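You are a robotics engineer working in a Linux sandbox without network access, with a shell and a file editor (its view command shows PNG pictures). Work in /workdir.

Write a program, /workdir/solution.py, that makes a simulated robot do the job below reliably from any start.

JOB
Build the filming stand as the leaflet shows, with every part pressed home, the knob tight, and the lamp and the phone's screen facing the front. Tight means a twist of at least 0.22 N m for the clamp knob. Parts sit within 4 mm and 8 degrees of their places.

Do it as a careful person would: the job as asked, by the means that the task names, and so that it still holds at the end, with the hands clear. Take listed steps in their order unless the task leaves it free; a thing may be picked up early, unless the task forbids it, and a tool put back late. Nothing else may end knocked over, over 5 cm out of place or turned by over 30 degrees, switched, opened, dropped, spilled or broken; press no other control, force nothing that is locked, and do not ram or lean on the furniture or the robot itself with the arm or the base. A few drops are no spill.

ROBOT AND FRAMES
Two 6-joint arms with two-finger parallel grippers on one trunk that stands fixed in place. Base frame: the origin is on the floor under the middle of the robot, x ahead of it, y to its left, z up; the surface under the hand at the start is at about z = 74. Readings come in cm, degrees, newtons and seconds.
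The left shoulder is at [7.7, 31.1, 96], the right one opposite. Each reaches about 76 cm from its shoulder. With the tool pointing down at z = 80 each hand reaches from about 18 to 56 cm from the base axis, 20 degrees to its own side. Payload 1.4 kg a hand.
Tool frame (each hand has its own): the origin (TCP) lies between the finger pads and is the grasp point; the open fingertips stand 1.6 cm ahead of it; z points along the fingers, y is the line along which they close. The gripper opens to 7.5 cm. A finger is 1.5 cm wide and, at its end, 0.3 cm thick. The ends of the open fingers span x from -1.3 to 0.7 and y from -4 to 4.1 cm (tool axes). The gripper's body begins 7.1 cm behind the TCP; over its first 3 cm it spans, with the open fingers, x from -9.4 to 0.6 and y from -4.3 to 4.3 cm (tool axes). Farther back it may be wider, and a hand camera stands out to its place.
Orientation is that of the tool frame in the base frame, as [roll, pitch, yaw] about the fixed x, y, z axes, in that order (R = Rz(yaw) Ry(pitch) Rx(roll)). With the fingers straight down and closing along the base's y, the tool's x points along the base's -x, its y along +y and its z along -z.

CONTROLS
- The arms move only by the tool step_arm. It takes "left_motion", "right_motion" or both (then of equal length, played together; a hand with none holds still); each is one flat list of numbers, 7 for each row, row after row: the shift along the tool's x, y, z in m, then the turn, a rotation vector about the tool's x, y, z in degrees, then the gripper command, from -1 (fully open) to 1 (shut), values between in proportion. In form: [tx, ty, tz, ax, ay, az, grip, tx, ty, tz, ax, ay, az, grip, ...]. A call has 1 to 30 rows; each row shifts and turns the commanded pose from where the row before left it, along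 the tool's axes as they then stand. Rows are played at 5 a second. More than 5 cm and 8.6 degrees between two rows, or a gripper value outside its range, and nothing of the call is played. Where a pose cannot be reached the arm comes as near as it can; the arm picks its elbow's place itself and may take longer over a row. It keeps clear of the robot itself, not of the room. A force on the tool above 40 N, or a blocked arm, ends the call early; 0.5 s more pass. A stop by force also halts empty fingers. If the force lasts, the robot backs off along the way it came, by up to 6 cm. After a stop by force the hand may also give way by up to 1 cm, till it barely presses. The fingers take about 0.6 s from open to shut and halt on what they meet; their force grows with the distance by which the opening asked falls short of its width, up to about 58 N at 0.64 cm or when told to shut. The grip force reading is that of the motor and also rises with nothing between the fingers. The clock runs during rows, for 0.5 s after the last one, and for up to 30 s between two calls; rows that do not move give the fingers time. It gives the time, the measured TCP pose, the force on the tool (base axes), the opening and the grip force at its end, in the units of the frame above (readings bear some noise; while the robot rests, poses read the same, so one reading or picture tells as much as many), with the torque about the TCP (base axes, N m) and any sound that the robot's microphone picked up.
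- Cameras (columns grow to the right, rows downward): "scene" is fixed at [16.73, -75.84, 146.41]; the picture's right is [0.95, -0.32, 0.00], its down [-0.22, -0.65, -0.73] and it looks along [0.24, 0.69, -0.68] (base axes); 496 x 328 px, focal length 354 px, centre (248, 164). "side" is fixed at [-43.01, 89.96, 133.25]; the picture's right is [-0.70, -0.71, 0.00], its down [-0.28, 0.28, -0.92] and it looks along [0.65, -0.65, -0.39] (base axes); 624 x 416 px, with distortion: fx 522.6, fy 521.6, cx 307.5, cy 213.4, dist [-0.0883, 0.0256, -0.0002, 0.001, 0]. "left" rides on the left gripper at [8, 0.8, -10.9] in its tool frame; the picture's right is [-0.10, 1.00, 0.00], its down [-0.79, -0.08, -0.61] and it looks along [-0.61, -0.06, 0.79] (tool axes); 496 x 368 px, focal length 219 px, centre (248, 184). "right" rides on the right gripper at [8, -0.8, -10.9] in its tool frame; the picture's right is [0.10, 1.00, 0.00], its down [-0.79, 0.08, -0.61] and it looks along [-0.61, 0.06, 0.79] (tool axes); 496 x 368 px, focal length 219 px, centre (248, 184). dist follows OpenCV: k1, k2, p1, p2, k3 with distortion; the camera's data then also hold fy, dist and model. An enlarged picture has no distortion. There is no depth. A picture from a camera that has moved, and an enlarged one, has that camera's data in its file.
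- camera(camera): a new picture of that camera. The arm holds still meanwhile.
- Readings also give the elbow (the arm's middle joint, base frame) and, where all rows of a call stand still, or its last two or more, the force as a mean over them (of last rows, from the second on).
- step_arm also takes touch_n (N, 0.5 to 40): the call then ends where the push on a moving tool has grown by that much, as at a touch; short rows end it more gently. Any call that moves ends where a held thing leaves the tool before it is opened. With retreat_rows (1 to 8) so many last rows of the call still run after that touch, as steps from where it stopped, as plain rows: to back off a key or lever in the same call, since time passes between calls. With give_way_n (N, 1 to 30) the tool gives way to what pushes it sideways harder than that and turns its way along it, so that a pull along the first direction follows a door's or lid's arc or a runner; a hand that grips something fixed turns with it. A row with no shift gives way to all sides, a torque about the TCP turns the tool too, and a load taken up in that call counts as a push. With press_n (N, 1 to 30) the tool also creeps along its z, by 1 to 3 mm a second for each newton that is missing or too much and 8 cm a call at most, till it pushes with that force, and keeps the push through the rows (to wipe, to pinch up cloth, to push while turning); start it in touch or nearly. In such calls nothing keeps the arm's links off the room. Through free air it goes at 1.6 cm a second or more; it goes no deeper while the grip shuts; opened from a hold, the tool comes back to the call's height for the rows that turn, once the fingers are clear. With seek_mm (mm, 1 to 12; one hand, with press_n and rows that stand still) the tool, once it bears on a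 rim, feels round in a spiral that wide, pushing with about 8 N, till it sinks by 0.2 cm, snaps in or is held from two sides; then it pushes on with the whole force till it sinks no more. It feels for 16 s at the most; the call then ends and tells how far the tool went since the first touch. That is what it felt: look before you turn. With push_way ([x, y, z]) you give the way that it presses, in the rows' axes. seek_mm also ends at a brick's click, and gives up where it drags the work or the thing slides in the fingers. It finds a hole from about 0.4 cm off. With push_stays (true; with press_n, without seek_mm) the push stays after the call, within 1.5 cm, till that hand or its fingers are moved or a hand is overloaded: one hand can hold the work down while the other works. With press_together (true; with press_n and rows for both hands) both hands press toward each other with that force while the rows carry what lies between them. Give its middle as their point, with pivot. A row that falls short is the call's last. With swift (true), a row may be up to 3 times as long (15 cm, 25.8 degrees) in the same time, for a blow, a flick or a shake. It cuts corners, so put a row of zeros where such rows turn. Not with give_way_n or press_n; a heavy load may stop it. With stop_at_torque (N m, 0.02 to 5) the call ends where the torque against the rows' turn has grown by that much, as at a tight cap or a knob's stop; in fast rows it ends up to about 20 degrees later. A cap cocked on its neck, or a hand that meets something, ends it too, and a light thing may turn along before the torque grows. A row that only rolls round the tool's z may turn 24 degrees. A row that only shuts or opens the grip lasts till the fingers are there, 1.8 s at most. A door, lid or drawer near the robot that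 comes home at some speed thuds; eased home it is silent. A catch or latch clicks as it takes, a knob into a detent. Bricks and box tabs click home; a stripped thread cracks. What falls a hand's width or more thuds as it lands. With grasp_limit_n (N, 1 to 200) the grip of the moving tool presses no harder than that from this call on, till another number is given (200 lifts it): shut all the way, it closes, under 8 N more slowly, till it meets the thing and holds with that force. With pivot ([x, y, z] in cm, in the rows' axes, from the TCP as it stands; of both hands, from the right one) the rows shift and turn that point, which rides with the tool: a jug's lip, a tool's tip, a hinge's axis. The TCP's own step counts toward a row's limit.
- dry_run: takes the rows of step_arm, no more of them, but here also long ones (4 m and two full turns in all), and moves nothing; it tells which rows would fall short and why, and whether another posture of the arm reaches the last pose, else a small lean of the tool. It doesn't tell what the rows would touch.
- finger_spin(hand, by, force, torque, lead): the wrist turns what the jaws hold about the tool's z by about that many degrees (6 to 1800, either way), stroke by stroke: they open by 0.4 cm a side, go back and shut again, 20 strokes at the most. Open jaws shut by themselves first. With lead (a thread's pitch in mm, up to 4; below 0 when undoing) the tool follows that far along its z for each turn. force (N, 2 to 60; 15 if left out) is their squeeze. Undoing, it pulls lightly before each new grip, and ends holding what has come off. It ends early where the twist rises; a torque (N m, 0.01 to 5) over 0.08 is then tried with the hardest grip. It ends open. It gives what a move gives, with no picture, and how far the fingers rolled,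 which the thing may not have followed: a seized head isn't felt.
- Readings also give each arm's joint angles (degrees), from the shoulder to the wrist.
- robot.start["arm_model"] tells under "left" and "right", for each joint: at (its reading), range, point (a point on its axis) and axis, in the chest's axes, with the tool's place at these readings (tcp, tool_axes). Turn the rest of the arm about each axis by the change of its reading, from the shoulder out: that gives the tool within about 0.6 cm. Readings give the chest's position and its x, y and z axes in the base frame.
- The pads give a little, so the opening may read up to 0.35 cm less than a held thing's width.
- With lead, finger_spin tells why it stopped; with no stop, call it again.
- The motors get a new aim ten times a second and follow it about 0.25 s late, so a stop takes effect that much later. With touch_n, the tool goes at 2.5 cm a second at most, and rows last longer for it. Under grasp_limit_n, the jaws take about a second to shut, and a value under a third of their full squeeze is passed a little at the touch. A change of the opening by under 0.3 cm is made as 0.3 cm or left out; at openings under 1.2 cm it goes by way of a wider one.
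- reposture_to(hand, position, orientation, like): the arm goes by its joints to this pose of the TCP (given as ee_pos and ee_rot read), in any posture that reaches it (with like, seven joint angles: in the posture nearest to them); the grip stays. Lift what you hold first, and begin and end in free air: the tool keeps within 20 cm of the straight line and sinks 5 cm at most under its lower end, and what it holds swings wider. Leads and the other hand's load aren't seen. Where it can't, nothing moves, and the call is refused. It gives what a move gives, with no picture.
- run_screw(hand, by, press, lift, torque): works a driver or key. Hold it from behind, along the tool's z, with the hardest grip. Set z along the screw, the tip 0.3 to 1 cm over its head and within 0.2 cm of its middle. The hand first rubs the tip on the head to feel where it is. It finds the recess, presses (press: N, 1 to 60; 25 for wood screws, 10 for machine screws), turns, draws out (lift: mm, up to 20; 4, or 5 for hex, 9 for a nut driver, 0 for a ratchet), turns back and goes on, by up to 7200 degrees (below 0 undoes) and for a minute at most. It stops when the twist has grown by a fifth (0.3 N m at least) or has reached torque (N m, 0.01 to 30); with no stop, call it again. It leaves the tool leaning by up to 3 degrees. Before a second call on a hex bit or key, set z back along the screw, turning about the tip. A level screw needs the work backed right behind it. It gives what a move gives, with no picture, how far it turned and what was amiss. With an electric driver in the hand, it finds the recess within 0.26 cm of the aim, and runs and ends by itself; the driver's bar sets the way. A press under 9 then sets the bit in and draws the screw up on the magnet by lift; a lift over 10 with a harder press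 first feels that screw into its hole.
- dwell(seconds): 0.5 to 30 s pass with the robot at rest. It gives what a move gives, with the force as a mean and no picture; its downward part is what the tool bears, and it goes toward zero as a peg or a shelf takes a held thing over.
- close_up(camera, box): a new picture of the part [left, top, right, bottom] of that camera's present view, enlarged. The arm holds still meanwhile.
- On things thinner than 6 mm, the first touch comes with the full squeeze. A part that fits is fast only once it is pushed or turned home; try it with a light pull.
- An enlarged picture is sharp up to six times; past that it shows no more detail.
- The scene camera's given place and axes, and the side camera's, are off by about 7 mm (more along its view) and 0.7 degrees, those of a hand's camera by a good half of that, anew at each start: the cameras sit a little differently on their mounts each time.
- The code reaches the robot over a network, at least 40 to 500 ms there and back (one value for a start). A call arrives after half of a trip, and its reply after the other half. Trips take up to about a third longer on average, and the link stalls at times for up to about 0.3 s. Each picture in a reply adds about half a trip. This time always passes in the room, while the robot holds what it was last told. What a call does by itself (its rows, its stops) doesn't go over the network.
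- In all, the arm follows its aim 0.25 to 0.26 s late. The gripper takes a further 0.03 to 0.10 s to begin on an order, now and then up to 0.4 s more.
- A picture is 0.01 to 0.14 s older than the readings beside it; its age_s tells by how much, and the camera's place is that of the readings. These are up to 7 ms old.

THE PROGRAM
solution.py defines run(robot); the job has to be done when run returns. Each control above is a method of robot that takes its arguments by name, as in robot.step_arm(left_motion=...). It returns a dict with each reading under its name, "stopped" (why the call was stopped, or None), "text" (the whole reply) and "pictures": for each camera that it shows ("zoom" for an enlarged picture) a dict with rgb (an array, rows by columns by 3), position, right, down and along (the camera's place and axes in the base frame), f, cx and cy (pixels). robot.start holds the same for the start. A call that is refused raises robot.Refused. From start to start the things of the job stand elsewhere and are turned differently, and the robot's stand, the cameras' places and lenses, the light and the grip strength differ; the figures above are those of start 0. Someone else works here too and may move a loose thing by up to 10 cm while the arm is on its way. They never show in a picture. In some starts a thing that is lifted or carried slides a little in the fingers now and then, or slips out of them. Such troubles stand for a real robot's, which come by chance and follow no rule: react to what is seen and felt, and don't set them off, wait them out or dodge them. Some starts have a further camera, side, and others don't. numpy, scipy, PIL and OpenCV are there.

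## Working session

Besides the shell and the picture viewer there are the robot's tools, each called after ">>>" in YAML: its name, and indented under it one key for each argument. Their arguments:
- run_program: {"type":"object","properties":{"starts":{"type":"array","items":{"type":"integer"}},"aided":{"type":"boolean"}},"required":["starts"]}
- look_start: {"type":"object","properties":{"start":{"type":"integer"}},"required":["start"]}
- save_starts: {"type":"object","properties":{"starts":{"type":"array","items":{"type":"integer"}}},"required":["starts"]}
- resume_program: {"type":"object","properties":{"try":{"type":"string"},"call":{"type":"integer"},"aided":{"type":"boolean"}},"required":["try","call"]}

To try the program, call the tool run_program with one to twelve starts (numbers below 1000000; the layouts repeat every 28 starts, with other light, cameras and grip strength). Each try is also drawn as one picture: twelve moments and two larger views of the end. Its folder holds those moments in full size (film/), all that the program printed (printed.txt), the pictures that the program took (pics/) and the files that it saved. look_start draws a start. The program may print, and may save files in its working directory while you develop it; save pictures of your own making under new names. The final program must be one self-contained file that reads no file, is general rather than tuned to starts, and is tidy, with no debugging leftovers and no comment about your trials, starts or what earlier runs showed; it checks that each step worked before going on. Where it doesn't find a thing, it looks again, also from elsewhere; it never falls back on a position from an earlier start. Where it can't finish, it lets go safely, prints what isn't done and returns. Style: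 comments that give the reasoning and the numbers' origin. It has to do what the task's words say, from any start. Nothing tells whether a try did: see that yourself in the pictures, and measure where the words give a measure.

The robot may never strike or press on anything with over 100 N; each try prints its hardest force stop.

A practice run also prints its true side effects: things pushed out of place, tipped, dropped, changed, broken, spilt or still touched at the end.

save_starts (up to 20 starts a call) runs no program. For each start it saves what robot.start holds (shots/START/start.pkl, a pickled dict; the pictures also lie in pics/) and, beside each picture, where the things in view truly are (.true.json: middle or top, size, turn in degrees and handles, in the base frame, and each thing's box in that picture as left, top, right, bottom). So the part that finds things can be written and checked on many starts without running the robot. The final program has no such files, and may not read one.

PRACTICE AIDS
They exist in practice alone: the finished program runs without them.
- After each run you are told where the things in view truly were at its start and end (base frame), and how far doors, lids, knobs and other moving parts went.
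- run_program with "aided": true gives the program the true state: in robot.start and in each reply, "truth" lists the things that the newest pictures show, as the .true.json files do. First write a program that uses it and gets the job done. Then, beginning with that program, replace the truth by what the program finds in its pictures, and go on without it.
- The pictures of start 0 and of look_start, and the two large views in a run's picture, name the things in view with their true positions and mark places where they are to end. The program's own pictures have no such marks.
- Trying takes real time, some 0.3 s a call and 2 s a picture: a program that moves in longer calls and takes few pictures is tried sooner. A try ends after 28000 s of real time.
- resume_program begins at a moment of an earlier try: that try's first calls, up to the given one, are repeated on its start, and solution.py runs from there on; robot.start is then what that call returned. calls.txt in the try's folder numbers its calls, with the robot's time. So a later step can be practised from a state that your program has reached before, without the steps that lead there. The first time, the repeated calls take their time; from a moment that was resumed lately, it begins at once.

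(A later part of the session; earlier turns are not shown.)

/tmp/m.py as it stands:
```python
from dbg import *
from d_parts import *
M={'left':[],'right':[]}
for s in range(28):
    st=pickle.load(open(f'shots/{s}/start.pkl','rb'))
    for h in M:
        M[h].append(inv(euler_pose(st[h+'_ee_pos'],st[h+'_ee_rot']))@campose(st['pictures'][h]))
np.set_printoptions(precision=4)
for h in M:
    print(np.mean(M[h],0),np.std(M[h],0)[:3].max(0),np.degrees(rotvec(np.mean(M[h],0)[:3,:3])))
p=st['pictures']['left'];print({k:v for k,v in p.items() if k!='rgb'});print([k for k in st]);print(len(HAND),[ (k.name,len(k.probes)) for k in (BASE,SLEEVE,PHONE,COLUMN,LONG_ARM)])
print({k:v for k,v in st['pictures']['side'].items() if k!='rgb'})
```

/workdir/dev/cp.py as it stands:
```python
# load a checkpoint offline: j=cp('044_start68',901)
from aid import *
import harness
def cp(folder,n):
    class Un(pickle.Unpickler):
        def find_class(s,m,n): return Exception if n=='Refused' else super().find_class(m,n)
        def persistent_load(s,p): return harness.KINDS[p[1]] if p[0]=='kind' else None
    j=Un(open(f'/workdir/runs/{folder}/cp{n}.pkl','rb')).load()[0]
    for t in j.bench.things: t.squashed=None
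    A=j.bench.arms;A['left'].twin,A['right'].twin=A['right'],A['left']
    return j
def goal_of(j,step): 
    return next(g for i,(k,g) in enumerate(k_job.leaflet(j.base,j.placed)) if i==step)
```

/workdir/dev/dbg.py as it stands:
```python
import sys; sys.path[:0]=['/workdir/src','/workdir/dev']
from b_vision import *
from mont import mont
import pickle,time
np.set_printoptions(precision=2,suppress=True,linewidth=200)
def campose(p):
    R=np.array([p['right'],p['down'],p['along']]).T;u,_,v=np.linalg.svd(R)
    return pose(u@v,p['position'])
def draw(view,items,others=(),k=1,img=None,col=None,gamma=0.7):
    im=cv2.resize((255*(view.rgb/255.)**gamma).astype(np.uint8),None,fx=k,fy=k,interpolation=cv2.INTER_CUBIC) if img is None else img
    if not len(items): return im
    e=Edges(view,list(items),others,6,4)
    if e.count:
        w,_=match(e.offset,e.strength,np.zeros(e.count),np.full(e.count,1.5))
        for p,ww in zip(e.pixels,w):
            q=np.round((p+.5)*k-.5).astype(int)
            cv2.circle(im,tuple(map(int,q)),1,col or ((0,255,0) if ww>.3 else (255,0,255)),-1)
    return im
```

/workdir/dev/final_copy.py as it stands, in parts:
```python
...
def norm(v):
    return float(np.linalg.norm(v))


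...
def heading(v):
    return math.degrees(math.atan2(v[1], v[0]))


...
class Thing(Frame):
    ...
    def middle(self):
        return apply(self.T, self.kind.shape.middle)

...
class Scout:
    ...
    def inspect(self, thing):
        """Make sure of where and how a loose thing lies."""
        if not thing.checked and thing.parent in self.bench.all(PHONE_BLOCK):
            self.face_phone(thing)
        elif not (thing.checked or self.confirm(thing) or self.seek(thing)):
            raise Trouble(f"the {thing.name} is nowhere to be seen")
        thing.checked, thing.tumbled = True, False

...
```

```bash
cd /workdir && ./l2 220 "STEP cradle" "" 170 | sed -n '1,50p'; ./l2 222 "STEP cradle" "" 170 | sed -n '1,64p'
```

```text
runs/061_start220
[611 t=1300 cpu=106] STEP cradle 
 adopt cradle .46 clear [56.6 -26.5 75.4] tilt 94 1 views
[616 t=1313 cpu=115] GRASP cradle right cost 9.3 slant 24 skew at [56.6 -26.5 75.4] grip [-5.39 -1.76 2.4]
 width 1.97 want 2.1080168520248486 off [.16 .08 -.12 .13 -.05 .2]
 rethink cradle right [. . . . . .] pad [-5.82 -.98 2.4]
 in hand [.18 .03 -.45 1.08 .08 -.24]
 direct inf
[626 t=1344 cpu=116] GRASP cradle left cost 5.1 slant 55 at [31.1 -7.2 100.7] grip [-.18 . 3.28]
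 width 1.74 want 1.8 off [.03 -.06 -.11 -.07 .07 .1]
 rethink cradle left [. . . . . .] pad [.01 -. 2.47]
[640 t=1378 cpu=117] SAYS Trying again: the cradle does not sit in the hand as it should.
 rethink cradle left [2.06 -.05 -2.32 -2.49 33.11 .51] pad [1.76 .11 2.06]
[644 t=1386 cpu=117] STEP cradle 
 direct 5.9
[646 t=1394 cpu=117] FIT left cost 5.9 slant 46 short .0
 tap[672] aim [-. -.01] hover [.18 -.08] land [.21 -.13] h .87 rot [-.9 -.5 .7]
 tap[678] aim [-.03 .01] hover [.15 -.21] land [.14 -.24] h .75 rot [-1.4 -.1 1.]
 tap[684] aim [-.01 .01] hover [.16 -.21] land [.13 -.35] h .71 rot [-1.4 .2 .8]
 tap[690] aim [-.01 .04] hover [.1 -.12] land [.16 -.12] h .61 rot [-1.1 -.2 .5]
 tap[707] aim [-.02 .03] hover [-.14 .07] land [-.3 .11] h -.47 rot [.2 1. .4]
 [711 t=1488 cpu=121] sink off [-.49 . .75 -.61 1.49 .32] h .75
 [715 t=1492 cpu=122] left high 1.09 
[715 t=1492 cpu=122] GRASP cradle left cost 1.0 slant 14 at [31. 12.3 91.3] grip [-.18 . 3.28]
[719 t=1507 cpu=122] SAYS Trying again: the cradle is not where it was.
[722 t=1512 cpu=122] STEP cradle afresh
 adopt cradle .15 [23. 22.6 77.] tilt 92 1 views
 adopt cradle .19 clear [22.9 24.2 73.5] tilt 91 2 views
 [727 t=1530.0] step_arm {} stopped: None {'heard': 'thud'}
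 notfound cradle .09
[729 t=1532 cpu=124] SEEK cradle
 adopt cradle .18 clear [45.5 13.4 76.4] tilt 70 2 views
 adopt cradle .14 clear [41.4 18.1 76.7] tilt 92 1 views
 notfound cradle .10
 adopt cradle .13 clear [42.5 10.3 77.7] tilt 110 14 views
 adopt cradle .15 clear [41.6 11.3 79.5] tilt 90 1 views
 adopt cradle .15 clear [41.6 11.3 79.2] tilt 90 2 views
 notfound cradle .09
 notfound cradle .07
[807 t=1740 cpu=134] SAYS Trying again: the cradle is nowhere to be seen.
[808 t=1747 cpu=134] STEP cradle 
 adopt cradle .15 clear [41.4 11.4 79.4] tilt 90 1 views
 notfound cradle .02
[815 t=1772 cpu=135] SEEK cradle
 adopt cradle .15 clear [23.8 6.5 75.7] tilt 121 2 views
 adopt cradle .16 clear [22.8 8.5 75.1] tilt 91 1 views
 notfound cradle .07
 adopt cradle .15 clear [42.4 11.3 77.5] tilt 110 14 views
 adopt cradle .13 clear [41.5 13.7 79.7] tilt 89 1 views
 adopt cradle .15 clear [41.8 13.6 79.2] tilt 86 2 views
runs/061_start222
[772 t=1487 cpu=146] STEP cradle 
 adopt cradle .19 [57.5 -17.6 77.2] tilt 6 1 views
 adopt cradle .22 [55.1 -18.8 77.8] tilt 82 2 views
 adopt cradle .26 [55.2 -18.6 78.1] tilt 97 3 views
[781 t=1510 cpu=149] GRASP cradle right cost 8.5 slant 20 at [55.2 -18.5 78.1] grip [-5.74 -.66 2.4]
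 width 1.73 want 2.0 off [.07 .17 .16 -.42 -.56 .14]
 in hand [.04 -.02 .18 -1.3 -.06 -.85]
 direct inf
[794 t=1532 cpu=150] GRASP cradle left cost 4.2 slant 36 at [36.3 -10. 90.9] grip [2.44 -. 3.3]
[799 t=1544 cpu=151] SAYS Trying again: the cradle is not where it was.
[802 t=1550 cpu=151] STEP cradle 
 direct inf
[804 t=1553 cpu=151] GRASP cradle left cost 4.4 slant 51 at [34.7 .8 93.9] grip [-. . 3.3]
[808 t=1560 cpu=152] SAYS Trying again: the cradle is not where it was.
[811 t=1566 cpu=152] STEP cradle afresh
[811 t=1566 cpu=152] PUT [41.9 -15.19 75.43]
 adopt cradle .37 clear [38.8 -16.7 74.6] tilt 93 1 views
[822 t=1587 cpu=160] GRASP cradle right cost 9.7 slant 4 skew at [38.8 -16.7 74.6] grip [-3.23 -1.72 2.4]
 width 1.73 want 2.1103698428786175 off [.11 .02 -.2 .34 -.08 -.63]
 rethink cradle right [.09 .16 -.54 .29 .1 -.32] pad [-2.97 -.3 2.25]
 in hand [.16 .22 -.69 -1.22 .41 -1.]
 direct inf
[836 t=1615 cpu=161] GRASP cradle left cost 4.8 slant 63 at [40.4 -18.2 90.7] grip [2.44 . 3.3]
[839 t=1623 cpu=161] SAYS Trying again: the cradle is not where it was.
[840 t=1625 cpu=161] STEP cradle 
 direct inf
[842 t=1628 cpu=162] GRASP cradle left cost 4.6 slant 42 at [42.7 -8.7 91.2] grip [2.44 . 3.3]
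[844 t=1631 cpu=162] SAYS Trying again: the cradle is not where it was.
[845 t=1633 cpu=162] STEP cradle afresh
[845 t=1633 cpu=163] PUT [40.5 -15. 75.43]
 adopt cradle .35 [37.6 -14.1 74.7] tilt 90 1 views
 adopt cradle .35 clear [37.7 -14. 75.5] tilt 84 2 views
[859 t=1658 cpu=165] GRASP cradle right cost 6.3 slant 6 at [37.7 -14. 75.5] grip [-2.6 -.7 2.4]
 width 1.73 want 2.0 off [.02 .1 .02 -.54 -.6 .29]
 in hand [.19 .04 -.29 -.4 2.21 -.36]
 direct inf
[871 t=1677 cpu=166] GRASP cradle left cost 4.6 slant 57 at [38. -8.1 93.2] grip [2.44 -. 3.3]
[874 t=1686 cpu=166] SAYS Trying again: the cradle is not where it was.
[875 t=1687 cpu=166] STEP cradle 
 direct inf
[877 t=1690 cpu=166] GRASP cradle left cost 5.0 slant 58 at [35.4 -5.5 92.9] grip [2.44 . 3.3]
[879 t=1693 cpu=166] SAYS Trying again: the cradle is not where it was.
[880 t=1694 cpu=166] STEP cradle afresh
[880 t=1694 cpu=167] PUT [36.44 -13.13 75.42]
 adopt cradle .28 [38.4 -16.3 76.6] tilt 96 1 views
 adopt cradle .27 clear [37.9 -16.1 76.3] tilt 64 2 views
[894 t=1721 cpu=169] GRASP cradle left cost 5.6 slant 64 at [37.9 -16.1 76.3] grip [2.5 . 3.3]
 width 1.94 want 1.8 off [.22 -.13 .43 -.55 -.15 .42]
 rethink cradle left [. . . . . .] pad [2.52 . 2.56]
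[912 t=1756 cpu=170] SAYS Trying again: the cradle does not sit in the hand as it should.
 rethink cradle left [2.56 .39 -3.85 -.66 67.84 -2.2] pad [3.08 -.55 4.23]
[917 t=1767 cpu=171] STEP cradle 
 direct 8.3
 rethink cradle left [-1.12 -.06 1.49 .3 -1.36 -1.66] pad [1.32 -.41 3.71]
 direct 8.1
 rethink cradle left [. . . . . .] pad [1.32 -.41 3.71]
[923 t=1777 cpu=172] FIT left cost 8.1 slant 63 short .0
[924 t=1777 cpu=172] SAYS Trying again: the stand is not where it was.
[925 t=1779 cpu=172] STEP cradle 
 notfound base .08
 notfound base .05
[934 t=1810 cpu=173] SEEK base
 notfound base .10
```

```bash
cd /workdir && awk '/STEP cradle/{f=1} f' runs/061_start222/log.txt | grep "^  o[0-9].* cradle" | head -24 | cut -c1-110; sed -n 1,18p dev/m.py
```

```text
  o204 [776] cradle sup 0.54 n 295 d [ 0.53  0.17  0.02  0.35 -0.02  1.21] 
  o205 [778] cradle sup 0.48 n 298 d [-0.32 -0.06  0.16 -1.24 -0.16  0.11] 
  o206 [780] cradle sup 0.50 n 131 d [ 0.29 -0.22  0.09  0.24 -0.55 -0.2 ] 
  o208 [783] cradle sup 0.48 n 170 d [-0.61 -0.54  0.08  0.13  1.12 -2.28] 
  o209 [792] cradle sup 0.71 n 122 d [ 0.11 -0.03  0.05  0.97 -0.55  1.33] 
  o210 [794] cradle sup 0.58 n 123 d [-0.05  0.93 -0.9   0.38 -2.67 -6.66] 
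  o211 [797] cradle sup 0.38 n 260 d [ 0.13  0.25 -0.18 -5.1   3.33  6.09] 
  o212 [799] cradle sup 0.26 n 255 d [-0.09  0.14  0.08  1.49 -0.2   0.08] 
  o213 [804] cradle sup 0.59 n 129 d [ 0.95  0.99 -0.18  9.18 -5.27 -6.16] 
  o214 [806] cradle sup 0.38 n 291 d [-0.17 -0.28  0.21 -1.72  7.95  3.38] 
  o215 [808] cradle sup 0.23 n 291 d [-0.04  0.05 -0.11  0.05  0.36 -0.32] 
  o216 [814] cradle sup 0.62 n 126 d [ 0.62  0.81 -0.19  1.56 -3.92  2.45] 
  o217 [819] cradle sup 0.63 n 190 d [ 0.06  0.29 -0.04 -0.3   0.15  2.04] 
  o218 [821] cradle sup 0.60 n 248 d [ 0.27 -0.39 -0.5  -0.78 -0.75  0.19] 
  o220 [824] cradle sup 0.65 n 185 d [ 0.4   1.38  0.65 -1.85  3.35 -0.42] 
  o221 [834] cradle sup 0.75 n 99 d [-0.02  0.01 -0.05  0.94  1.27 -0.08] 
  o222 [836] cradle sup 0.72 n 112 d [ 0.02  0.03 -0.01 -0.28  0.38  0.44] 
  o223 [839] cradle sup 0.13 n 236 d [-0.02  0.02  0.04 -0.    0.    0.03] 
  o224 [842] cradle sup 0.82 n 107 d [-0.04 -0.09  0.04  0.26  0.06 -0.01] 
  o225 [844] cradle sup 0.21 n 196 d [-0.07  0.05 -0.23  0.07  0.14 -0.12] 
  o226 [849] cradle sup 0.82 n 109 d [-0.01 -0.01  0.03  0.19 -0.    0.04] 
  o227 [854] cradle sup 0.56 n 188 d [ 0.1   0.03  0.25  0.03 -0.1  -0.21] 
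  o228 [856] cradle sup 0.73 n 118 d [ 0.18 -0.08 -0.48 -0.13  0.04  0.33] 
  o229 [858] cradle sup 0.44 n 289 d [ 0.09 -0.29  0.05 -2.65 -2.36 -0.8 ] 
# m.py run-folder out cols size files...
import sys,glob
from dbg import *
d=sorted(glob.glob('/workdir/runs/*'+sys.argv[1]))[-1]
ims=[]
for f in sys.argv[4:]:
    p=glob.glob(f'{d}/{f}*.jpg')+glob.glob(f'{d}/pics/{f}*.png')+glob.glob(f'{d}/film/{f}*.png')
    ims.append(cv2.imread(sorted(p)[0])[...,::-1].copy())
w=int(sys.argv[3]);mont(ims,'v/a.png',int(sys.argv[2]),size=(w,w*3//4))
```

```bash
cd /workdir && awk '/STEP cradle/{f=1} f' runs/061_start220/log.txt | grep "^  o[0-9].* cradle" | head -20 | cut -c1-110; awk '/^\[429 /{f=1} f' runs/061_start221/log.txt | grep "^  o[0-9].* sleeve" | awk '!s[$1]++ || 1' | head -40 | cut -c1-110
```

```text
  o167 [615] cradle sup 0.69 n 166 d [ 0.09  0.09 -0.1   0.06  0.03  0.15] 
  o169 [618] cradle sup 0.67 n 126 d [ 0.09 -0.03  0.08 -0.15 -0.32  0.04] 
  o170 [623] cradle sup 0.82 n 219 d [-0.22 -0.01  0.2  -1.3   0.23  0.22] 
  o171 [626] cradle sup 0.80 n 108 d [-0.03  0.07 -0.02  0.03 -0.   -0.07] 
  o172 [629] cradle sup 0.46 n 241 d [-0.21  0.04 -0.17 -0.17 -0.65 -0.43] 
  o173 [631] cradle sup 0.36 n 291 d [-0.07  0.04 -0.03  0.06 -0.23 -0.16] 
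  o174 [639] cradle sup 0.35 n 428 d [-0.    0.09 -0.03  0.5  -0.44  0.11] 
  o175 [640] cradle sup 0.34 n 288 d [ 0.01  0.13 -0.02  0.69 -0.57  0.26] 
  o176 [643] cradle sup 0.33 n 428 d [-0.04  0.06 -0.1   0.72 -0.29 -0.05] 
  o177 [644] cradle sup 0.53 n 51 d [ 0.   -0.26 -0.03 -1.41  0.09 -1.41] 
  o178 [646] cradle sup 0.60 n 72 d [-0.01 -0.45 -0.01  0.22  0.35 -0.4 ] 
  o179 [647] cradle sup 0.60 n 49 d [ 0.01 -0.05 -0.01  0.05 -0.02  0.11] 
  o180 [656] cradle sup 0.60 n 71 d [-0.   -0.11 -0.01 -0.05  0.08 -0.06] 
  o181 [664] cradle sup 0.18 n 152 d [ 0.02  0.07 -0.05 -0.    0.07  0.05] 
  o182 [665] cradle sup 0.13 n 269 d [ 0.09  0.25  0.03 -0.18 -0.12 -0.06] 
  o183 [666] cradle sup 0.60 n 147 d [-0.01 -0.04  0.01 -0.08  0.11 -0.06] 
  o184 [692] cradle sup 0.61 n 66 d [-0.   -0.2   0.16 -0.51  0.32 -0.01] 
  o185 [695] cradle sup 0.42 n 80 d [-0.01  0.06 -0.79 -0.84 -0.85  1.43] 
  o186 [700] cradle sup 0.14 n 48 d [ 0.12 -0.48 -0.01  0.14  0.24  0.21] 
  o187 [701] cradle sup 0.00 n 0 d [0. 0. 0. 0. 0. 0.] 
  o122 [431] sleeve sup 0.81 n 180 d [ 0.08  0.04 -0.14  0.18  0.25  0.02] 
  o124 [435] sleeve sup 0.77 n 270 d [ 0.02  0.02 -0.    0.36  1.16  0.36] 
  o125 [452] sleeve sup 0.48 n 108 d [ 0.01 -0.09  0.79 -0.31 11.24 -3.59] 
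  o126 [454] sleeve sup 0.78 n 164 d [ 0.12 -0.92 -0.4   9.83  2.07 -0.38] 
  o127 [456] sleeve sup 0.72 n 102 d [ 0.07 -0.05  0.39 -6.66 -0.22  1.93] 
  o128 [458] sleeve sup 0.72 n 160 d [ 0.01  0.07 -0.15  5.77  0.29  0.44] 
  o129 [459] sleeve sup 0.00 n 0 d [0. 0. 0. 0. 0. 0.] 
  o129 [459] sleeve sup 0.00 n 0 d [0. 0. 0. 0. 0. 0.] 
  o129 [459] sleeve sup 0.70 n 83 d [ 0.05  0.28 -0.25  0.48 -0.25  2.85] 
  o130 [463] sleeve sup 0.00 n 0 d [0. 0. 0. 0. 0. 0.] 
  o130 [463] sleeve sup 0.79 n 50 d [ 0.06  0.32  0.18 -0.22  0.04 -0.17] 
  o130 [463] sleeve sup 0.68 n 81 d [ 0.03 -0.28  0.28 -0.52  0.42  0.62] 
  o131 [466] sleeve sup 0.00 n 0 d [0. 0. 0. 0. 0. 0.] 
  o131 [466] sleeve sup 0.90 n 41 d [ 0.24 -0.6  -0.17 -0.   -0.12 -0.16] 
  o131 [466] sleeve sup 0.41 n 109 d [-0.04 -0.04 -0.03 -0.33  0.09 -0.58] 
  o132 [467] sleeve sup 0.83 n 14 d [ 0.03 -0.05  0.08  0.02 -0.01 -0.01] 
  o132 [467] sleeve sup 0.61 n 72 d [ 0.25 -0.52  0.51  0.24  0.05 -0.09] 
  o132 [467] sleeve sup 0.19 n 142 d [ 0.02 -0.13  0.05 -0.03  0.14 -0.29] 
  o133 [468] sleeve sup 0.00 n 0 d [0. 0. 0. 0. 0. 0.] 
  o133 [468] sleeve sup 0.00 n 0 d [0. 0. 0. 0. 0. 0.] 
  o133 [468] sleeve sup 0.78 n 164 d [ 0.07  0.33 -0.24  1.01  0.36  2.7 ] 
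  o134 [494] sleeve sup 0.00 n 0 d [0. 0. 0. 0. 0. 0.] 
  o134 [494] sleeve sup 0.92 n 58 d [-0.01 -0.05  0.08 -0.02 -0.03 -0.05] 
  o135 [495] sleeve sup 0.90 n 70 d [-0.03  0.21  0.19 -0.64 -0.5   0.42] 
  o136 [497] sleeve sup 0.27 n 257 d [ 0.01  0.09 -0.25 -0.31  0.29  0.31] 
  o137 [502] sleeve sup 0.57 n 112 d [ 0.04  0.34  0.12 -2.24  0.32  0.26] 
  o138 [506] sleeve sup 0.57 n 169 d [-0.07 -0.19  0.3  -0.26 -0.27 -0.28] 
  o139 [508] sleeve sup 0.22 n 106 d [-0.23  0.11 -0.25  1.11  0.52 -0.07] 
  o152 [667] sleeve sup 0.19 n 125 d [-0.12 -0.03 -0.07  0.7  -0.03  0.01] 
  o153 [670] sleeve sup 0.15 n 171 d [-0.04  0.06  0.07 -0.39 -0.03  0.21] 
  o155 [672] sleeve sup 0.18 n 178 d [ 0.1  -0.13 -0.02  0.15 -0.13 -0.09] 
  o156 [675] sleeve sup 0.21 n 114 d [-0.06  0.1   0.02  0.1   0.14 -0.24] 
  o173 [817] sleeve sup 0.18 n 113 d [-0.1   0.07  0.06  0.29  0.43 -0.29] 
  o174 [820] sleeve sup 0.16 n 173 d [-0.02  0.14  0.23 -0.54 -0.11  0.37] 
  o175 [822] sleeve sup 0.16 n 178 d [ 0.06 -0.05  0.13 -0.53 -0.07  0.21] 
  o176 [825] sleeve sup 0.21 n 116 d [-0.03  0.1   0.1   0.06  0.   -0.27] 
```

```bash
cd /workdir && ./py dev/m.py 061_start222 4 440 o204 o205 o206 o208 o209 o210 o211 o212 o217 o218 o220 o223 >/dev/null
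```

```text
(no output)
```

View /workdir/v/a.png

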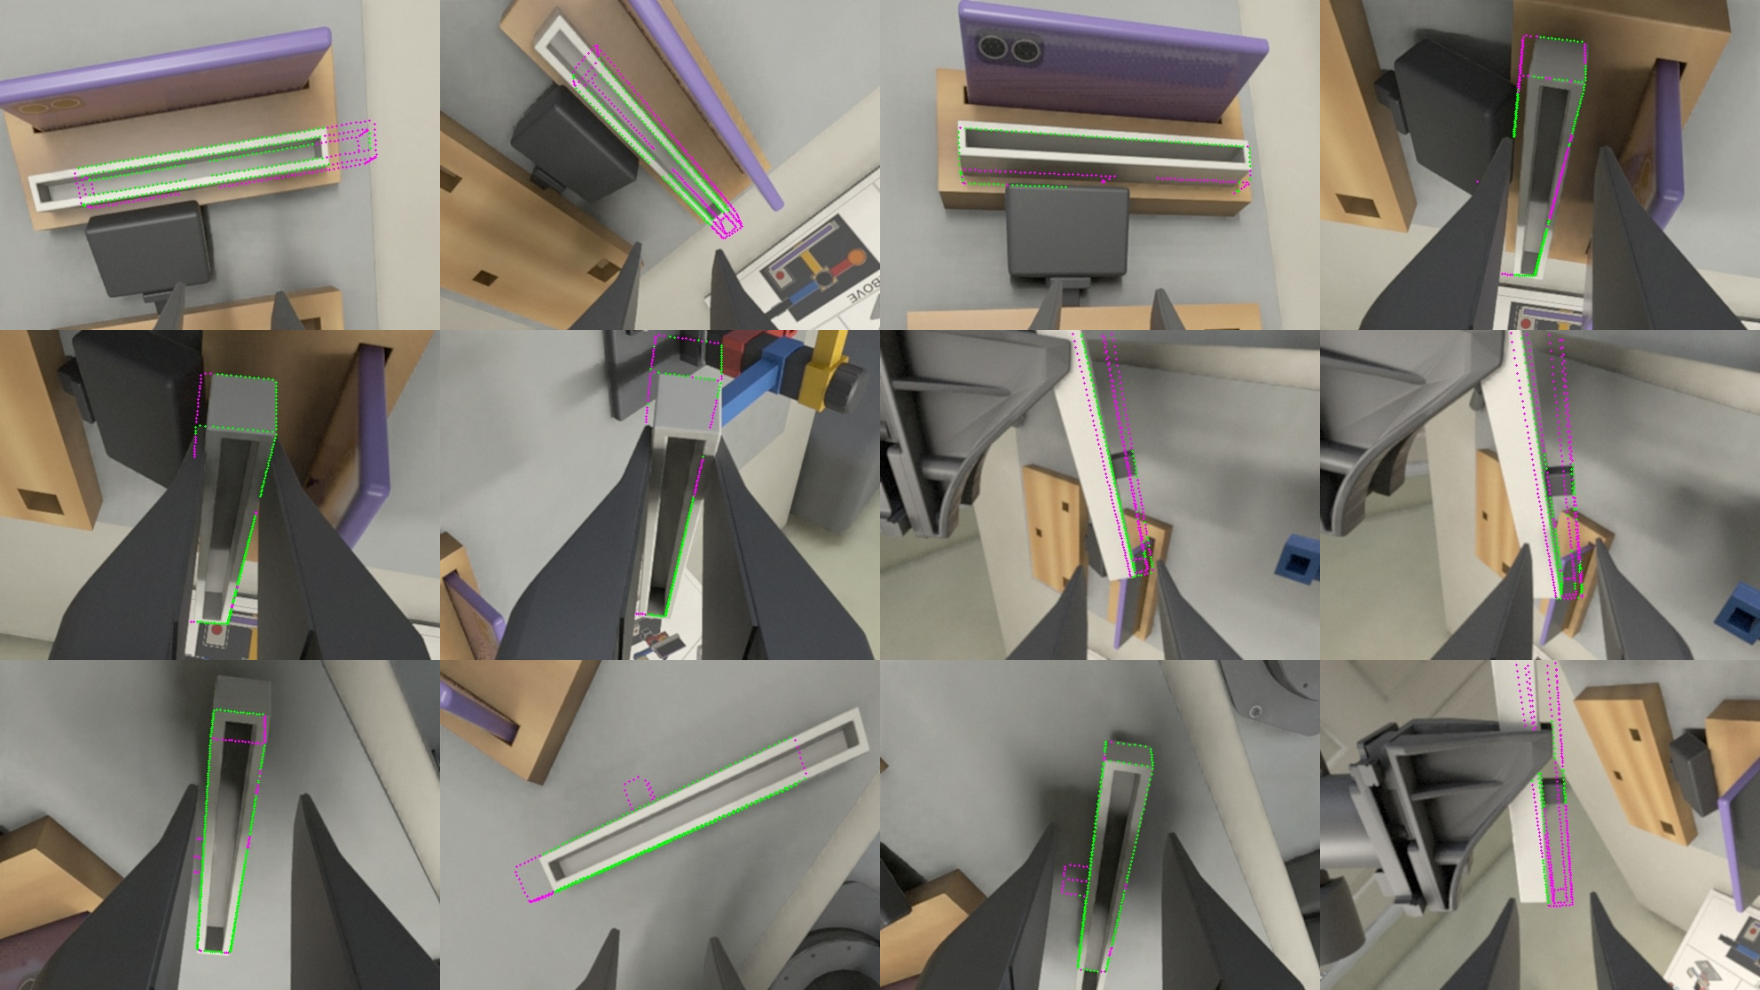

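```bash
cd /workdir && ./py dev/m.py 061_start220 4 440 o170 o171 o172 o173 o174 o175 o176 o177 o178 o181 o182 o183 >/dev/null; cp v/a.png v/b.png; ./py dev/m.py 061_start221 4 440 o124 o125 o126 o128 o130 o132 o133 o134 o135 o136 o137 o138 >/dev/null
```

```text
(no output)
```

View /workdir/v/b.png

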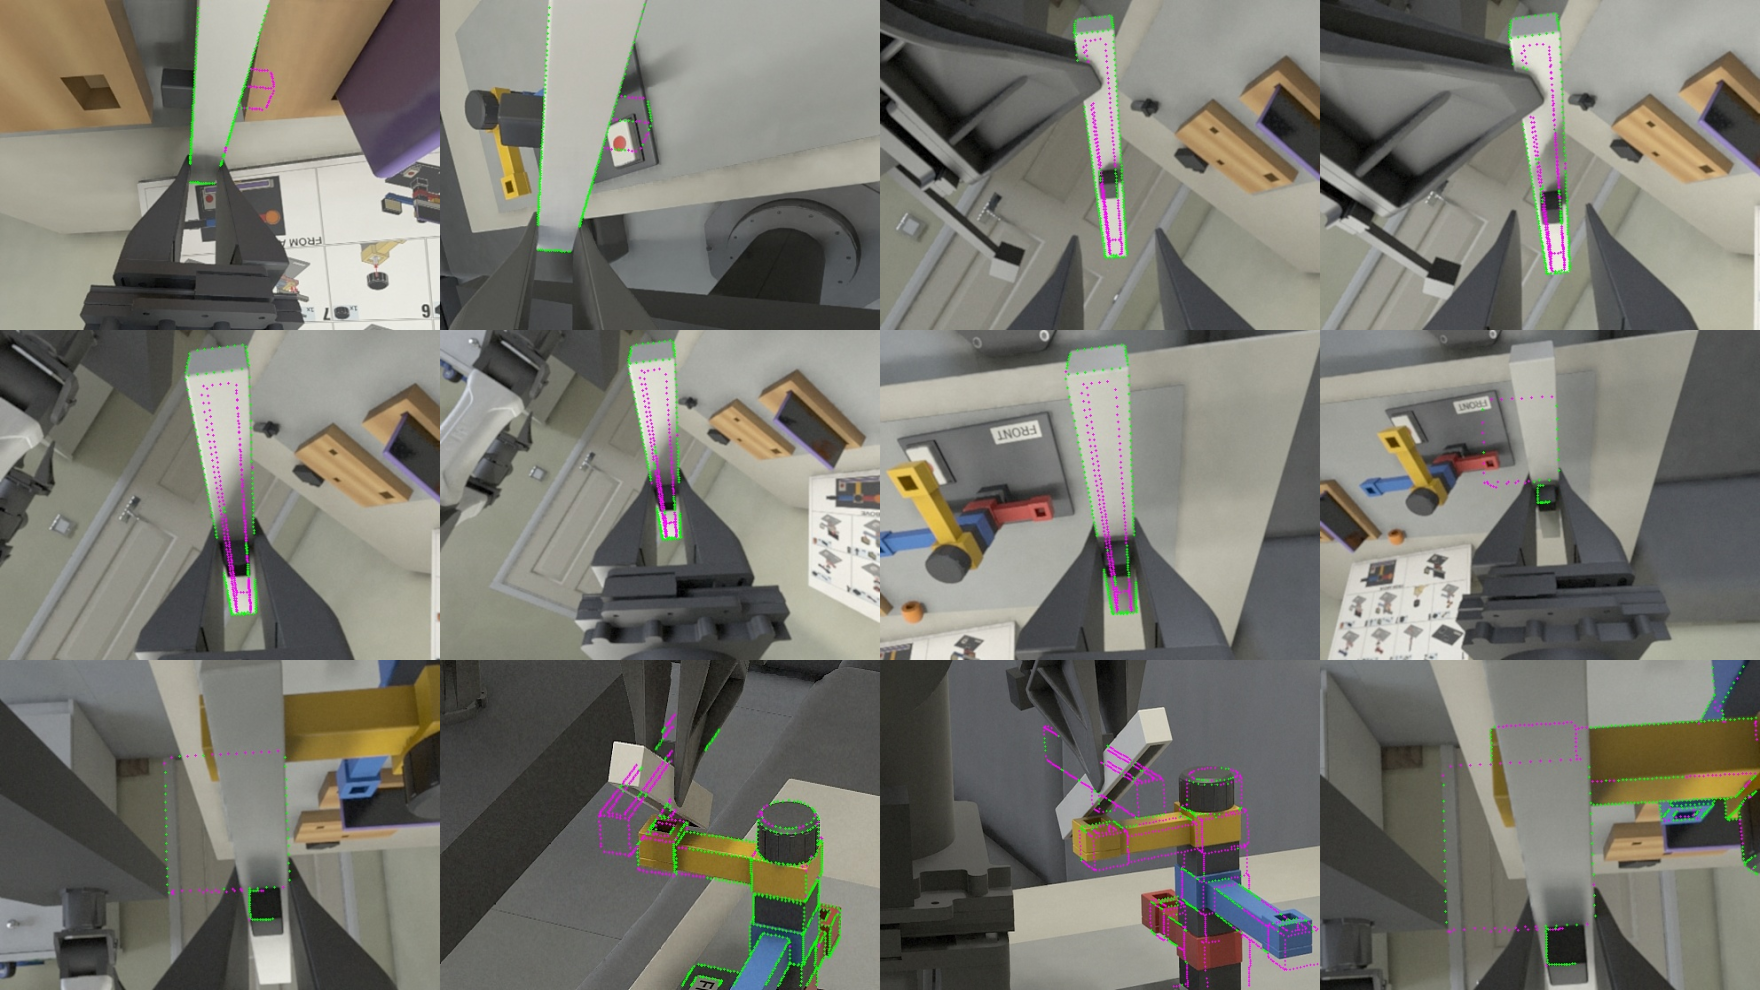

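View /workdir/v/a.png

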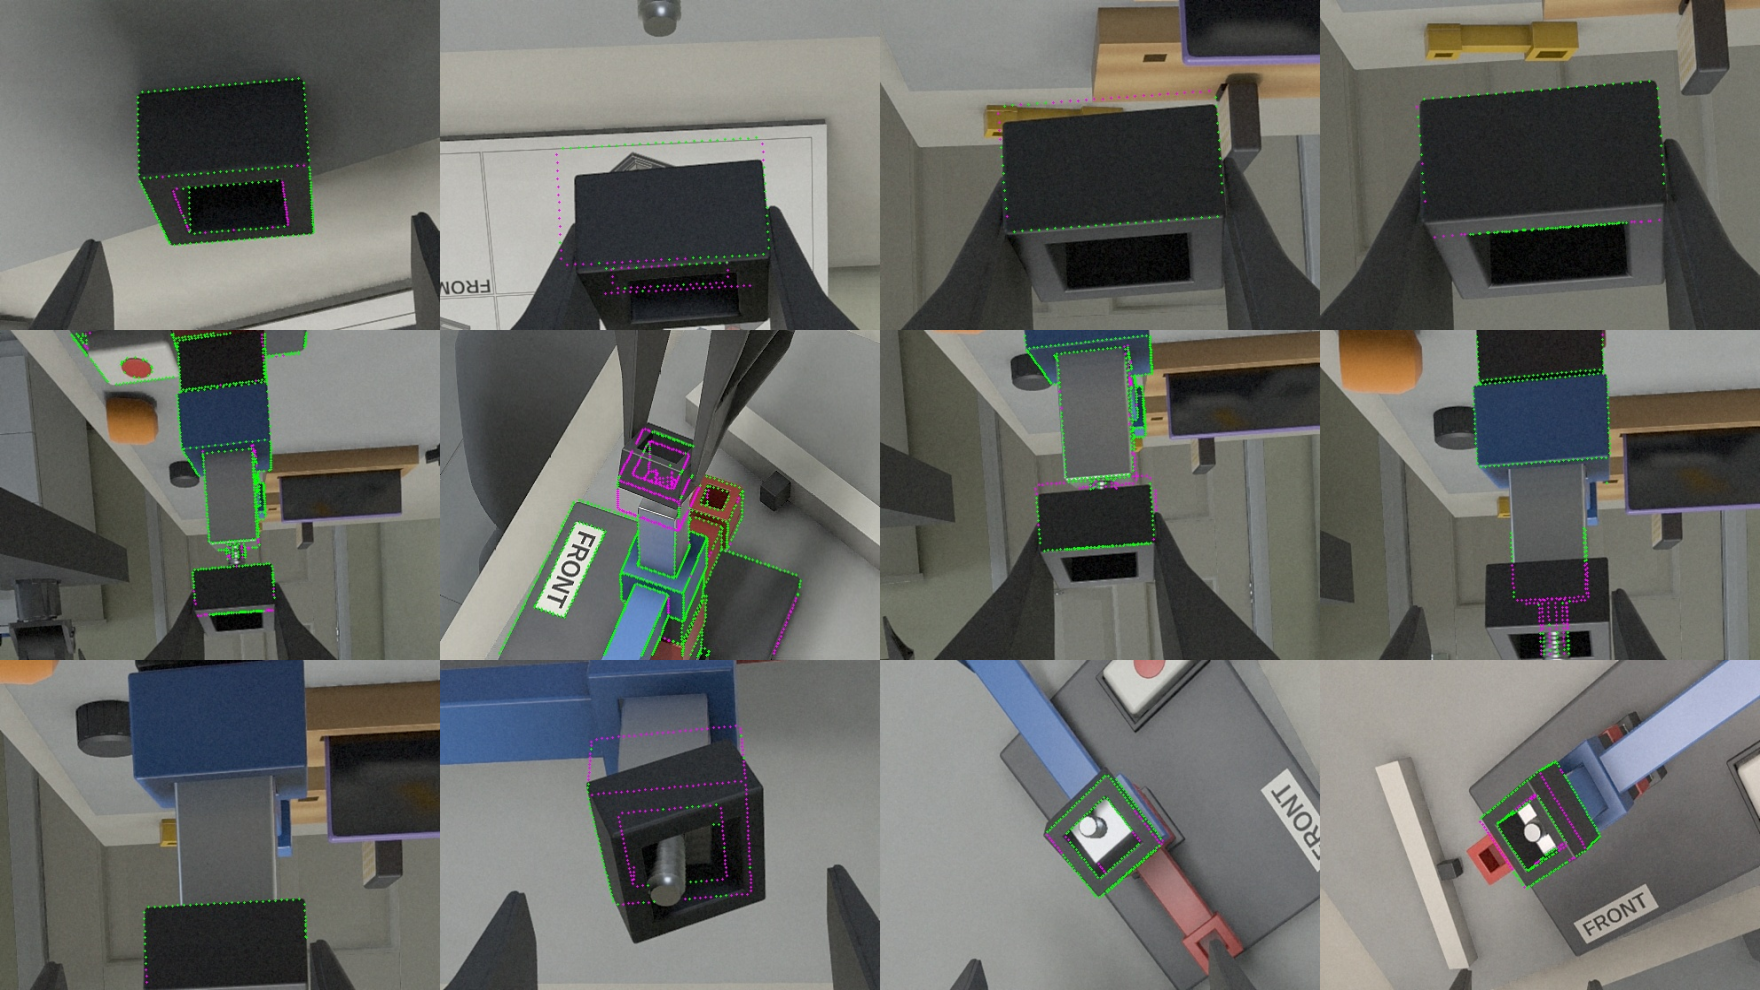

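```bash
cd /workdir
cat > dev/st1.py <<'E'
import re,glob,collections,numpy as np
W=collections.defaultdict(list);S=collections.defaultdict(list);O=[]
for d in sorted(glob.glob('runs/05[79]_*')+glob.glob('runs/061_*')):
    name=None
    for l in open(d+'/log.txt'):
        m=re.search(r'GRASP ([a-z ]+?) (left|right) cost (\S+) slant (\d+) (skew)?',l)
        if m: g=m
        m=re.search(r'STEP ([a-z ]+?) *(afresh)?$',l)
        if m: name=m.group(1)
        m=re.search(r'width (\S+) want (\S+) off \[(.*)\]',l)
        if m:
            off=np.array(m.group(3).split(),float)
            if not g.group(5): W[g.group(1)].append((round(float(m.group(1))-float(m.group(2)),2),d[-3:]))
            if np.linalg.norm(off[:3])>.45: O.append((d[-3:],g.group(1),g.group(3),g.group(4),g.group(5),off[:3].tolist()))
        m=re.search(r'sink off .* h (\S+)',l)
        if m: S[name].append((float(m.group(1)),d[-3:]))
for k,v in W.items(): v.sort();print('W',k,len(v),v[:4],v[-2:])
for k,v in S.items(): v.sort();print('S',k,len(v),v[len(v)//2][0],v[-5:])
for o in O: print(o)
E
./py dev/st1.py | cut -c1-170; sed -n '/^class Goal/,/^class Drop/p' src/h_plan.py; sed -n '/^def leaflet/,$p' src/h_plan.py
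```

```text
W sleeve 78 [(-0.13, '208'), (-0.1, '200'), (-0.1, '200'), (-0.1, '204')] [(-0.06, '221'), (-0.05, '218')]
W base 48 [(-0.02, '202'), (-0.02, '202'), (-0.02, '202'), (-0.02, '202')] [(0.02, '222'), (0.02, '222')]
W shutter remote 24 [(-0.12, '201'), (-0.12, '204'), (-0.11, '206'), (-0.11, '221')] [(-0.08, '223'), (-0.05, '212')]
W column 41 [(-0.07, '202'), (-0.07, '209'), (-0.07, '209'), (-0.07, '213')] [(-0.04, '218'), (-0.04, '223')]
W short arm 26 [(-0.07, '202'), (-0.07, '220'), (-0.06, '209'), (-0.05, '201')] [(0.0, '214'), (0.0, '215')]
W long arm 31 [(-0.07, '213'), (-0.05, '204'), (-0.05, '206'), (-0.05, '210')] [(-0.02, '220'), (-0.02, '222')]
W medium arm 35 [(-0.07, '223'), (-0.07, '223'), (-0.06, '209'), (-0.05, '201')] [(-0.02, '221'), (-0.01, '213')]
W clamp knob 20 [(-0.16, '209'), (-0.15, '203'), (-0.15, '212'), (-0.15, '219')] [(-0.1, '204'), (-0.09, '211')]
W cradle 31 [(-0.27, '222'), (-0.27, '222'), (-0.09, '202'), (-0.09, '204')] [(0.1, '201'), (0.14, '222')]
W lamp 40 [(-0.09, '200'), (-0.08, '200'), (-0.08, '203'), (-0.08, '204')] [(-0.05, '215'), (-0.05, '218')]
W microphone 39 [(-0.16, '214'), (-0.16, '215'), (-0.15, '200'), (-0.15, '203')] [(-0.08, '219'), (-0.06, '218')]
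W phone 18 [(-0.1, '223'), (-0.09, '202'), (-0.09, '203'), (-0.09, '206')] [(-0.06, '204'), (-0.06, '213')]
W windscreen 51 [(-1.08, '209'), (-1.06, '201'), (-1.06, '202'), (-1.05, '206')] [(-0.1, '219'), (-0.06, '213')]
S shutter remote 21 0.04 [(0.15, '201'), (0.16, '215'), (0.16, '222'), (0.26, '200'), (0.28, '223')]
S column 21 0.17 [(0.2, '203'), (0.23, '214'), (0.23, '223'), (0.25, '201'), (1.34, '200')]
S sleeve 63 0.16 [(4.46, '212'), (4.75, '214'), (9.13, '219'), (9.33, '221'), (9.64, '201')]
S short arm 21 0.15 [(0.87, '222'), (2.44, '212'), (2.72, '211'), (2.87, '219'), (7.87, '223')]
S long arm 21 0.04 [(0.17, '223'), (0.2, '205'), (0.2, '209'), (0.24, '201'), (3.27, '200')]
S medium arm 20 0.01 [(0.09, '202'), (0.1, '213'), (0.11, '209'), (0.12, '214'), (0.17, '203')]
S clamp knob 20 0.57 [(0.64, '211'), (0.65, '219'), (0.67, '212'), (0.7, '215'), (0.71, '201')]
S cradle 19 0.3 [(0.38, '223'), (0.39, '201'), (0.41, '213'), (0.48, '205'), (0.75, '220')]
S lamp 20 0.24 [(0.37, '202'), (0.46, '212'), (0.54, '203'), (0.57, '215'), (0.7, '200')]
S microphone 18 0.23 [(0.24, '202'), (0.24, '215'), (0.25, '201'), (0.25, '204'), (0.25, '223')]
S phone 23 0.18 [(0.54, '208'), (0.63, '208'), (0.68, '208'), (1.41, '208'), (1.5, '208')]
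S windscreen 17 0.11 [(0.17, '206'), (0.19, '223'), (0.2, '209'), (0.62, '204'), (1.44, '213')]
('200', 'base', '1.5', '10', None, [-0.42, 0.08, -0.2])
('200', 'clamp knob', '2.1', '7', None, [0.19, -0.09, 0.44])
('201', 'clamp knob', '2.0', '8', None, [-0.13, 0.28, -0.46])
('201', 'cradle', '6.4', '25', None, [0.17, -0.02, 0.74])
('202', 'medium arm', '8.6', '40', None, [-0.4, 0.44, 0.21])
('205', 'cradle', '23.5', '40', 'skew', [0.88, 0.17, 0.9])
('206', 'sleeve', '2.7', '1', None, [0.4, -0.08, 0.39])
('209', 'column', '5.0', '12', None, [-0.34, -0.15, -0.41])
('210', 'column', '14.3', '22', 'skew', [0.22, 0.22, 0.42])
('210', 'sleeve', '2.2', '1', None, [0.46, -0.03, 0.32])
('211', 'column', '10.4', '20', 'skew', [0.4, -0.04, 0.54])
('212', 'long arm', '14.4', '30', None, [-0.37, -0.04, -0.26])
('213', 'long arm', '1.8', '0', None, [0.13, 0.03, 0.55])
('213', 'windscreen', '15.3', '52', 'skew', [0.65, 0.08, 0.77])
('214', 'medium arm', '5.7', '40', None, [0.15, -0.28, 0.34])
('215', 'short arm', '0.9', '1', None, [-0.17, -0.38, -0.27])
('218', 'medium arm', '11.7', '30', None, [-0.61, -0.12, -0.03])
('221', 'sleeve', '3.0', '1', None, [0.24, -0.11, 0.38])
('221', 'sleeve', '9.1', '35', None, [0.6, -0.43, 1.07])
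('222', 'cradle', '5.6', '64', None, [0.22, -0.13, 0.43])
('223', 'column', '11.6', '37', None, [0.71, -0.19, -0.02])
class Goal:
    """A pose in a parent frame, reached from above.

    The thing enters its parent depth above the pose, after passing over a stud of some height.
    It may be let go up to short above the pose. finish: "press", "turn", or "slide" for
    what slides home by its own weight. "slot" is for a long thing that goes in corner first.
    """

    def __init__(self, parent, local, depth=0.0, finish=None, short=0.0, stud=0.0):
        self.parent, self.local, self.depth, self.finish = parent, local, depth, finish
        self.short, self.rise = short, depth + stud + 1.2

    @property
    def T(self):
        return self.parent.T @ self.local


class Pick:
    """An arm, its tool's pose in the thing's frame, the width there and the opening to come in with."""

    def __init__(self, cost, arm, grasp, width, opening, ease=0.0, skewed=False):
        self.cost, self.arm, self.grasp, self.width, self.opening = cost, arm, grasp, width, opening
        self.ease, self.skewed = ease, skewed


class Drop:
def leaflet(base, placed):
    """The leaflet's steps in their order: each part's kind and its goal. placed: the parts already on."""
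    yield REMOTE, Goal(base, shift(*FRAME, 1.2), 0.6, "slide", 0.5)
    yield COLUMN, Goal(base, shift(*SOCKET, 1.2), 2.2, "press")
    column = placed[COLUMN]
    for k, (kind, direction) in enumerate(((SHORT_ARM, 180), (LONG_ARM, 0), (MEDIUM_ARM, -90))):
        # The column has a collar up to 2.6 cm, a shaft up to 13.8 and a stud of 1.8; sleeves are 1.8 cm high, hubs 2.
        z, squared = 2.6 + 3.8 * k, nearest(column, base.T)
        yield SLEEVE, Goal(column, squared @ shift(z=z), 13.8 - z, "slide", max(0, 9 - z), 1.8)
        yield kind, Goal(column, squared @ shift(z=z + 1.8) @ turn(Z, direction), 12.0 - z, "slide", max(0, 7 - z), 1.8)
    yield KNOB, Goal(column, shift(z=14.0), 1.6, "turn")
    for kind, arm, length in ((CRADLE, MEDIUM_ARM, 8.0), (LAMP, LONG_ARM, 11.5), (MICROPHONE, SHORT_ARM, 7.5)):
        facing = 90 * round(heading((inv(placed[arm].T) @ base.T)[:, 0]) / 90)
        yield kind, Goal(placed[arm], shift(length, 0, 0.6) @ turn(Z, facing), 1.4, "press")
    yield PHONE, Goal(placed[CRADLE], nearest(placed[CRADLE], base.T) @ shift(z=1.75), 1.65, "slot")
    yield WINDSCREEN, Goal(placed[MICROPHONE], shift(z=3.28), 2.82, "press")


def nearest(thing, T):
    """The symmetry of a thing that turns it most like a pose."""
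    return min(thing.kind.symmetries, key=lambda S: apart(thing.T @ S, T)[1])
```

```bash
cd /workdir && for s in 218 220 223; do ./l2 $s "" "" 190 | grep -B3 -A2 "no free way\|stopped: [^N]" | cut -c1-190 | head -16; done; cat > dev/t9.py <<'E'
from cp import *
j=cp('061_start222',772);b=j.bench
for t in b.things:
    if t.kind in (PHONE_BLOCK,PHONE,CRADLE,LAMP,PARTS_BLOCK): print(t.name,t.middle.round(1),round(heading(t.T[:,0])),t.T[2,2].round(2),t.sure)
E
./py dev/t9.py; grep adopt runs/061_start222/log.txt | head -30 | grep "block\|cradle\|lamp" | cut -c1-100
```

```text
 in hand [.36 .12 -.07 .29 .82 -.88]
 direct inf
[229 t=505 cpu=86] GRASP column left cost 4.7 slant 45 at [40.9 -6.8 84.4] grip [-. -.06 13.1]
[229 t=505 cpu=87] SAYS Trying again: no free way for the left arm.
[230 t=508 cpu=87] STEP column 
 direct inf
--
 [695 t=1305 cpu=124] twist 234 False turns 3.90 z .37
 [703 t=1333 cpu=124] twist 234 False turns 4.55 z .32
 [717 t=1367 cpu=124] twist 234 False turns 5.20 z .23
 [724 t=1380.3] step_arm {'stop_at_torque': .42} stopped: stopped in row 22 (left hand): the torque grew by the amount asked; the commanded pose is now the measured one {'stopped in row 22 (
 [727 t=1386 cpu=125] twist 78 True turns 5.85 z .15
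 [731 t=1390.7] step_arm {'stop_at_torque': .42} stopped: stopped in row 4 (left hand): the torque grew by the amount asked; the commanded pose is now the measured one {'stopped in row 4 (le
 [734 t=1394 cpu=125] twist 0 True turns 6.07 z .13
[737 t=1397 cpu=125] STEP cradle 
[317 t=659 cpu=84] STEP long arm 
 adopt long arm .27 clear [52.1 15.6 75.6] tilt 5 1 views
[319 t=666 cpu=85] GRASP long arm left cost 8.8 slant 7 at [52.1 15.6 75.6] grip [.06 . 1.95]
 [322 t=675.6] step_arm {} stopped: stopped in row 13 (left hand): the force on the tool passed its limit at 40 N (the readings are from after the stop); the commanded pose is now the measur
[322 t=676 cpu=85] SAYS Trying again: the hand was stopped short of the long arm.
 [326 t=682.0] step_arm {} stopped: stopped in row 7 (left hand): the force on the tool passed its limit at 40 N (the readings are from after the stop); the commanded pose is now the measure
[326 t=682 cpu=85] STEP long arm 
[326 t=682 cpu=85] GRASP long arm left cost 18.9 slant 2 at [52.5 15.3 75.5] grip [11.5 . 1.95]
--
 [563 t=1196 cpu=104] twist 240 False turns 4.00 z .34
 [577 t=1233 cpu=105] twist 240 False turns 4.67 z .29
 [588 t=1267 cpu=105] twist 240 False turns 5.33 z .17
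 [598 t=1281.2] step_arm {'stop_at_torque': .42} stopped: stopped in row 5 (left hand): the torque grew by the amount asked; the commanded pose is now the measured one {'stopped in row 5 (le
 [601 t=1286 cpu=106] twist 12 True turns 6.00 z .08
 [605 t=1291.4] step_arm {'stop_at_torque': .42} stopped: stopped in row 4 (left hand): the torque grew by the amount asked; the commanded pose is now the measured one {'stopped in row 4 (le
 [608 t=1295 cpu=106] twist 0 True turns 6.03 z .05
 adopt column .25 clear [62.1 -18.3 76.3] tilt 91 1 views
 adopt column .34 clear [62.1 -18.2 76.3] tilt 91 2 views
[265 t=590 cpu=104] GRASP column right cost 11.6 slant 37 at [62. -18.2 76.3] grip [-.57 -. 10.4]
 [272 t=600.7] step_arm {} stopped: stopped in row 2 (right hand): the force on the tool passed its limit at 40 N (the readings are from after the stop); the commanded pose is now the measur
 width 1.96 want 2.0 off [.71 -.19 -.02 -.32 -2.16 .12]
 in hand [.06 -.01 .03 -.06 1.78 -.31]
--
 [622 t=1095 cpu=144] left high .73 
 [633 t=1138 cpu=145] twist 234 False turns .00 z .84
 [642 t=1167 cpu=145] twist 234 False turns .65 z .80
 [649 t=1173.9] step_arm {'stop_at_torque': .42} stopped: stopped in row 5 (left hand): the torque grew by the amount asked; the commanded pose is now the measured one {'stopped in row 5 (le
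 [652 t=1178 cpu=146] twist 12 True turns 1.30 z .71
 [660 t=1192 cpu=146] twist 42 False turns 1.33 z .67
--
 [709 t=1336 cpu=148] twist 234 False turns 4.05 z .34
 [720 t=1367 cpu=148] twist 234 False turns 4.70 z .30
parts block [ 54.1 -30.9  75.8] -91 1.0 True
cradle [ 57.3 -18.   77.2] -2 1.0 True
phone block [ 57.4 -16.1  75.8] -92 1.0 True
phone [ 57.5 -14.1  78.7] -2 1.0 False
lamp [ 56.1 -20.5  77.4] -2 -0.43 False
  adopt parts block 0.41 clear [ 54.3 -31.5  75.7] tilt 0 14 views
  adopt phone block 0.26  [ 55.8 -16.5  75.8] tilt 0 14 views
  adopt clamp knob 0.61 clear [ 38.7 -15.1  75.7] tilt 0 14 views
  adopt cradle 0.47 clear [ 55.6 -18.3  77.2] tilt 5 14 views
  adopt lamp 0.16 clear [ 54.5 -20.9  77. ] tilt 94 14 views
  adopt phone block 0.30 clear [ 55.6 -16.4  75.8] tilt 0 24 views
  adopt lamp 0.16  [ 54.5 -20.7  77.4] tilt 102 24 views
```

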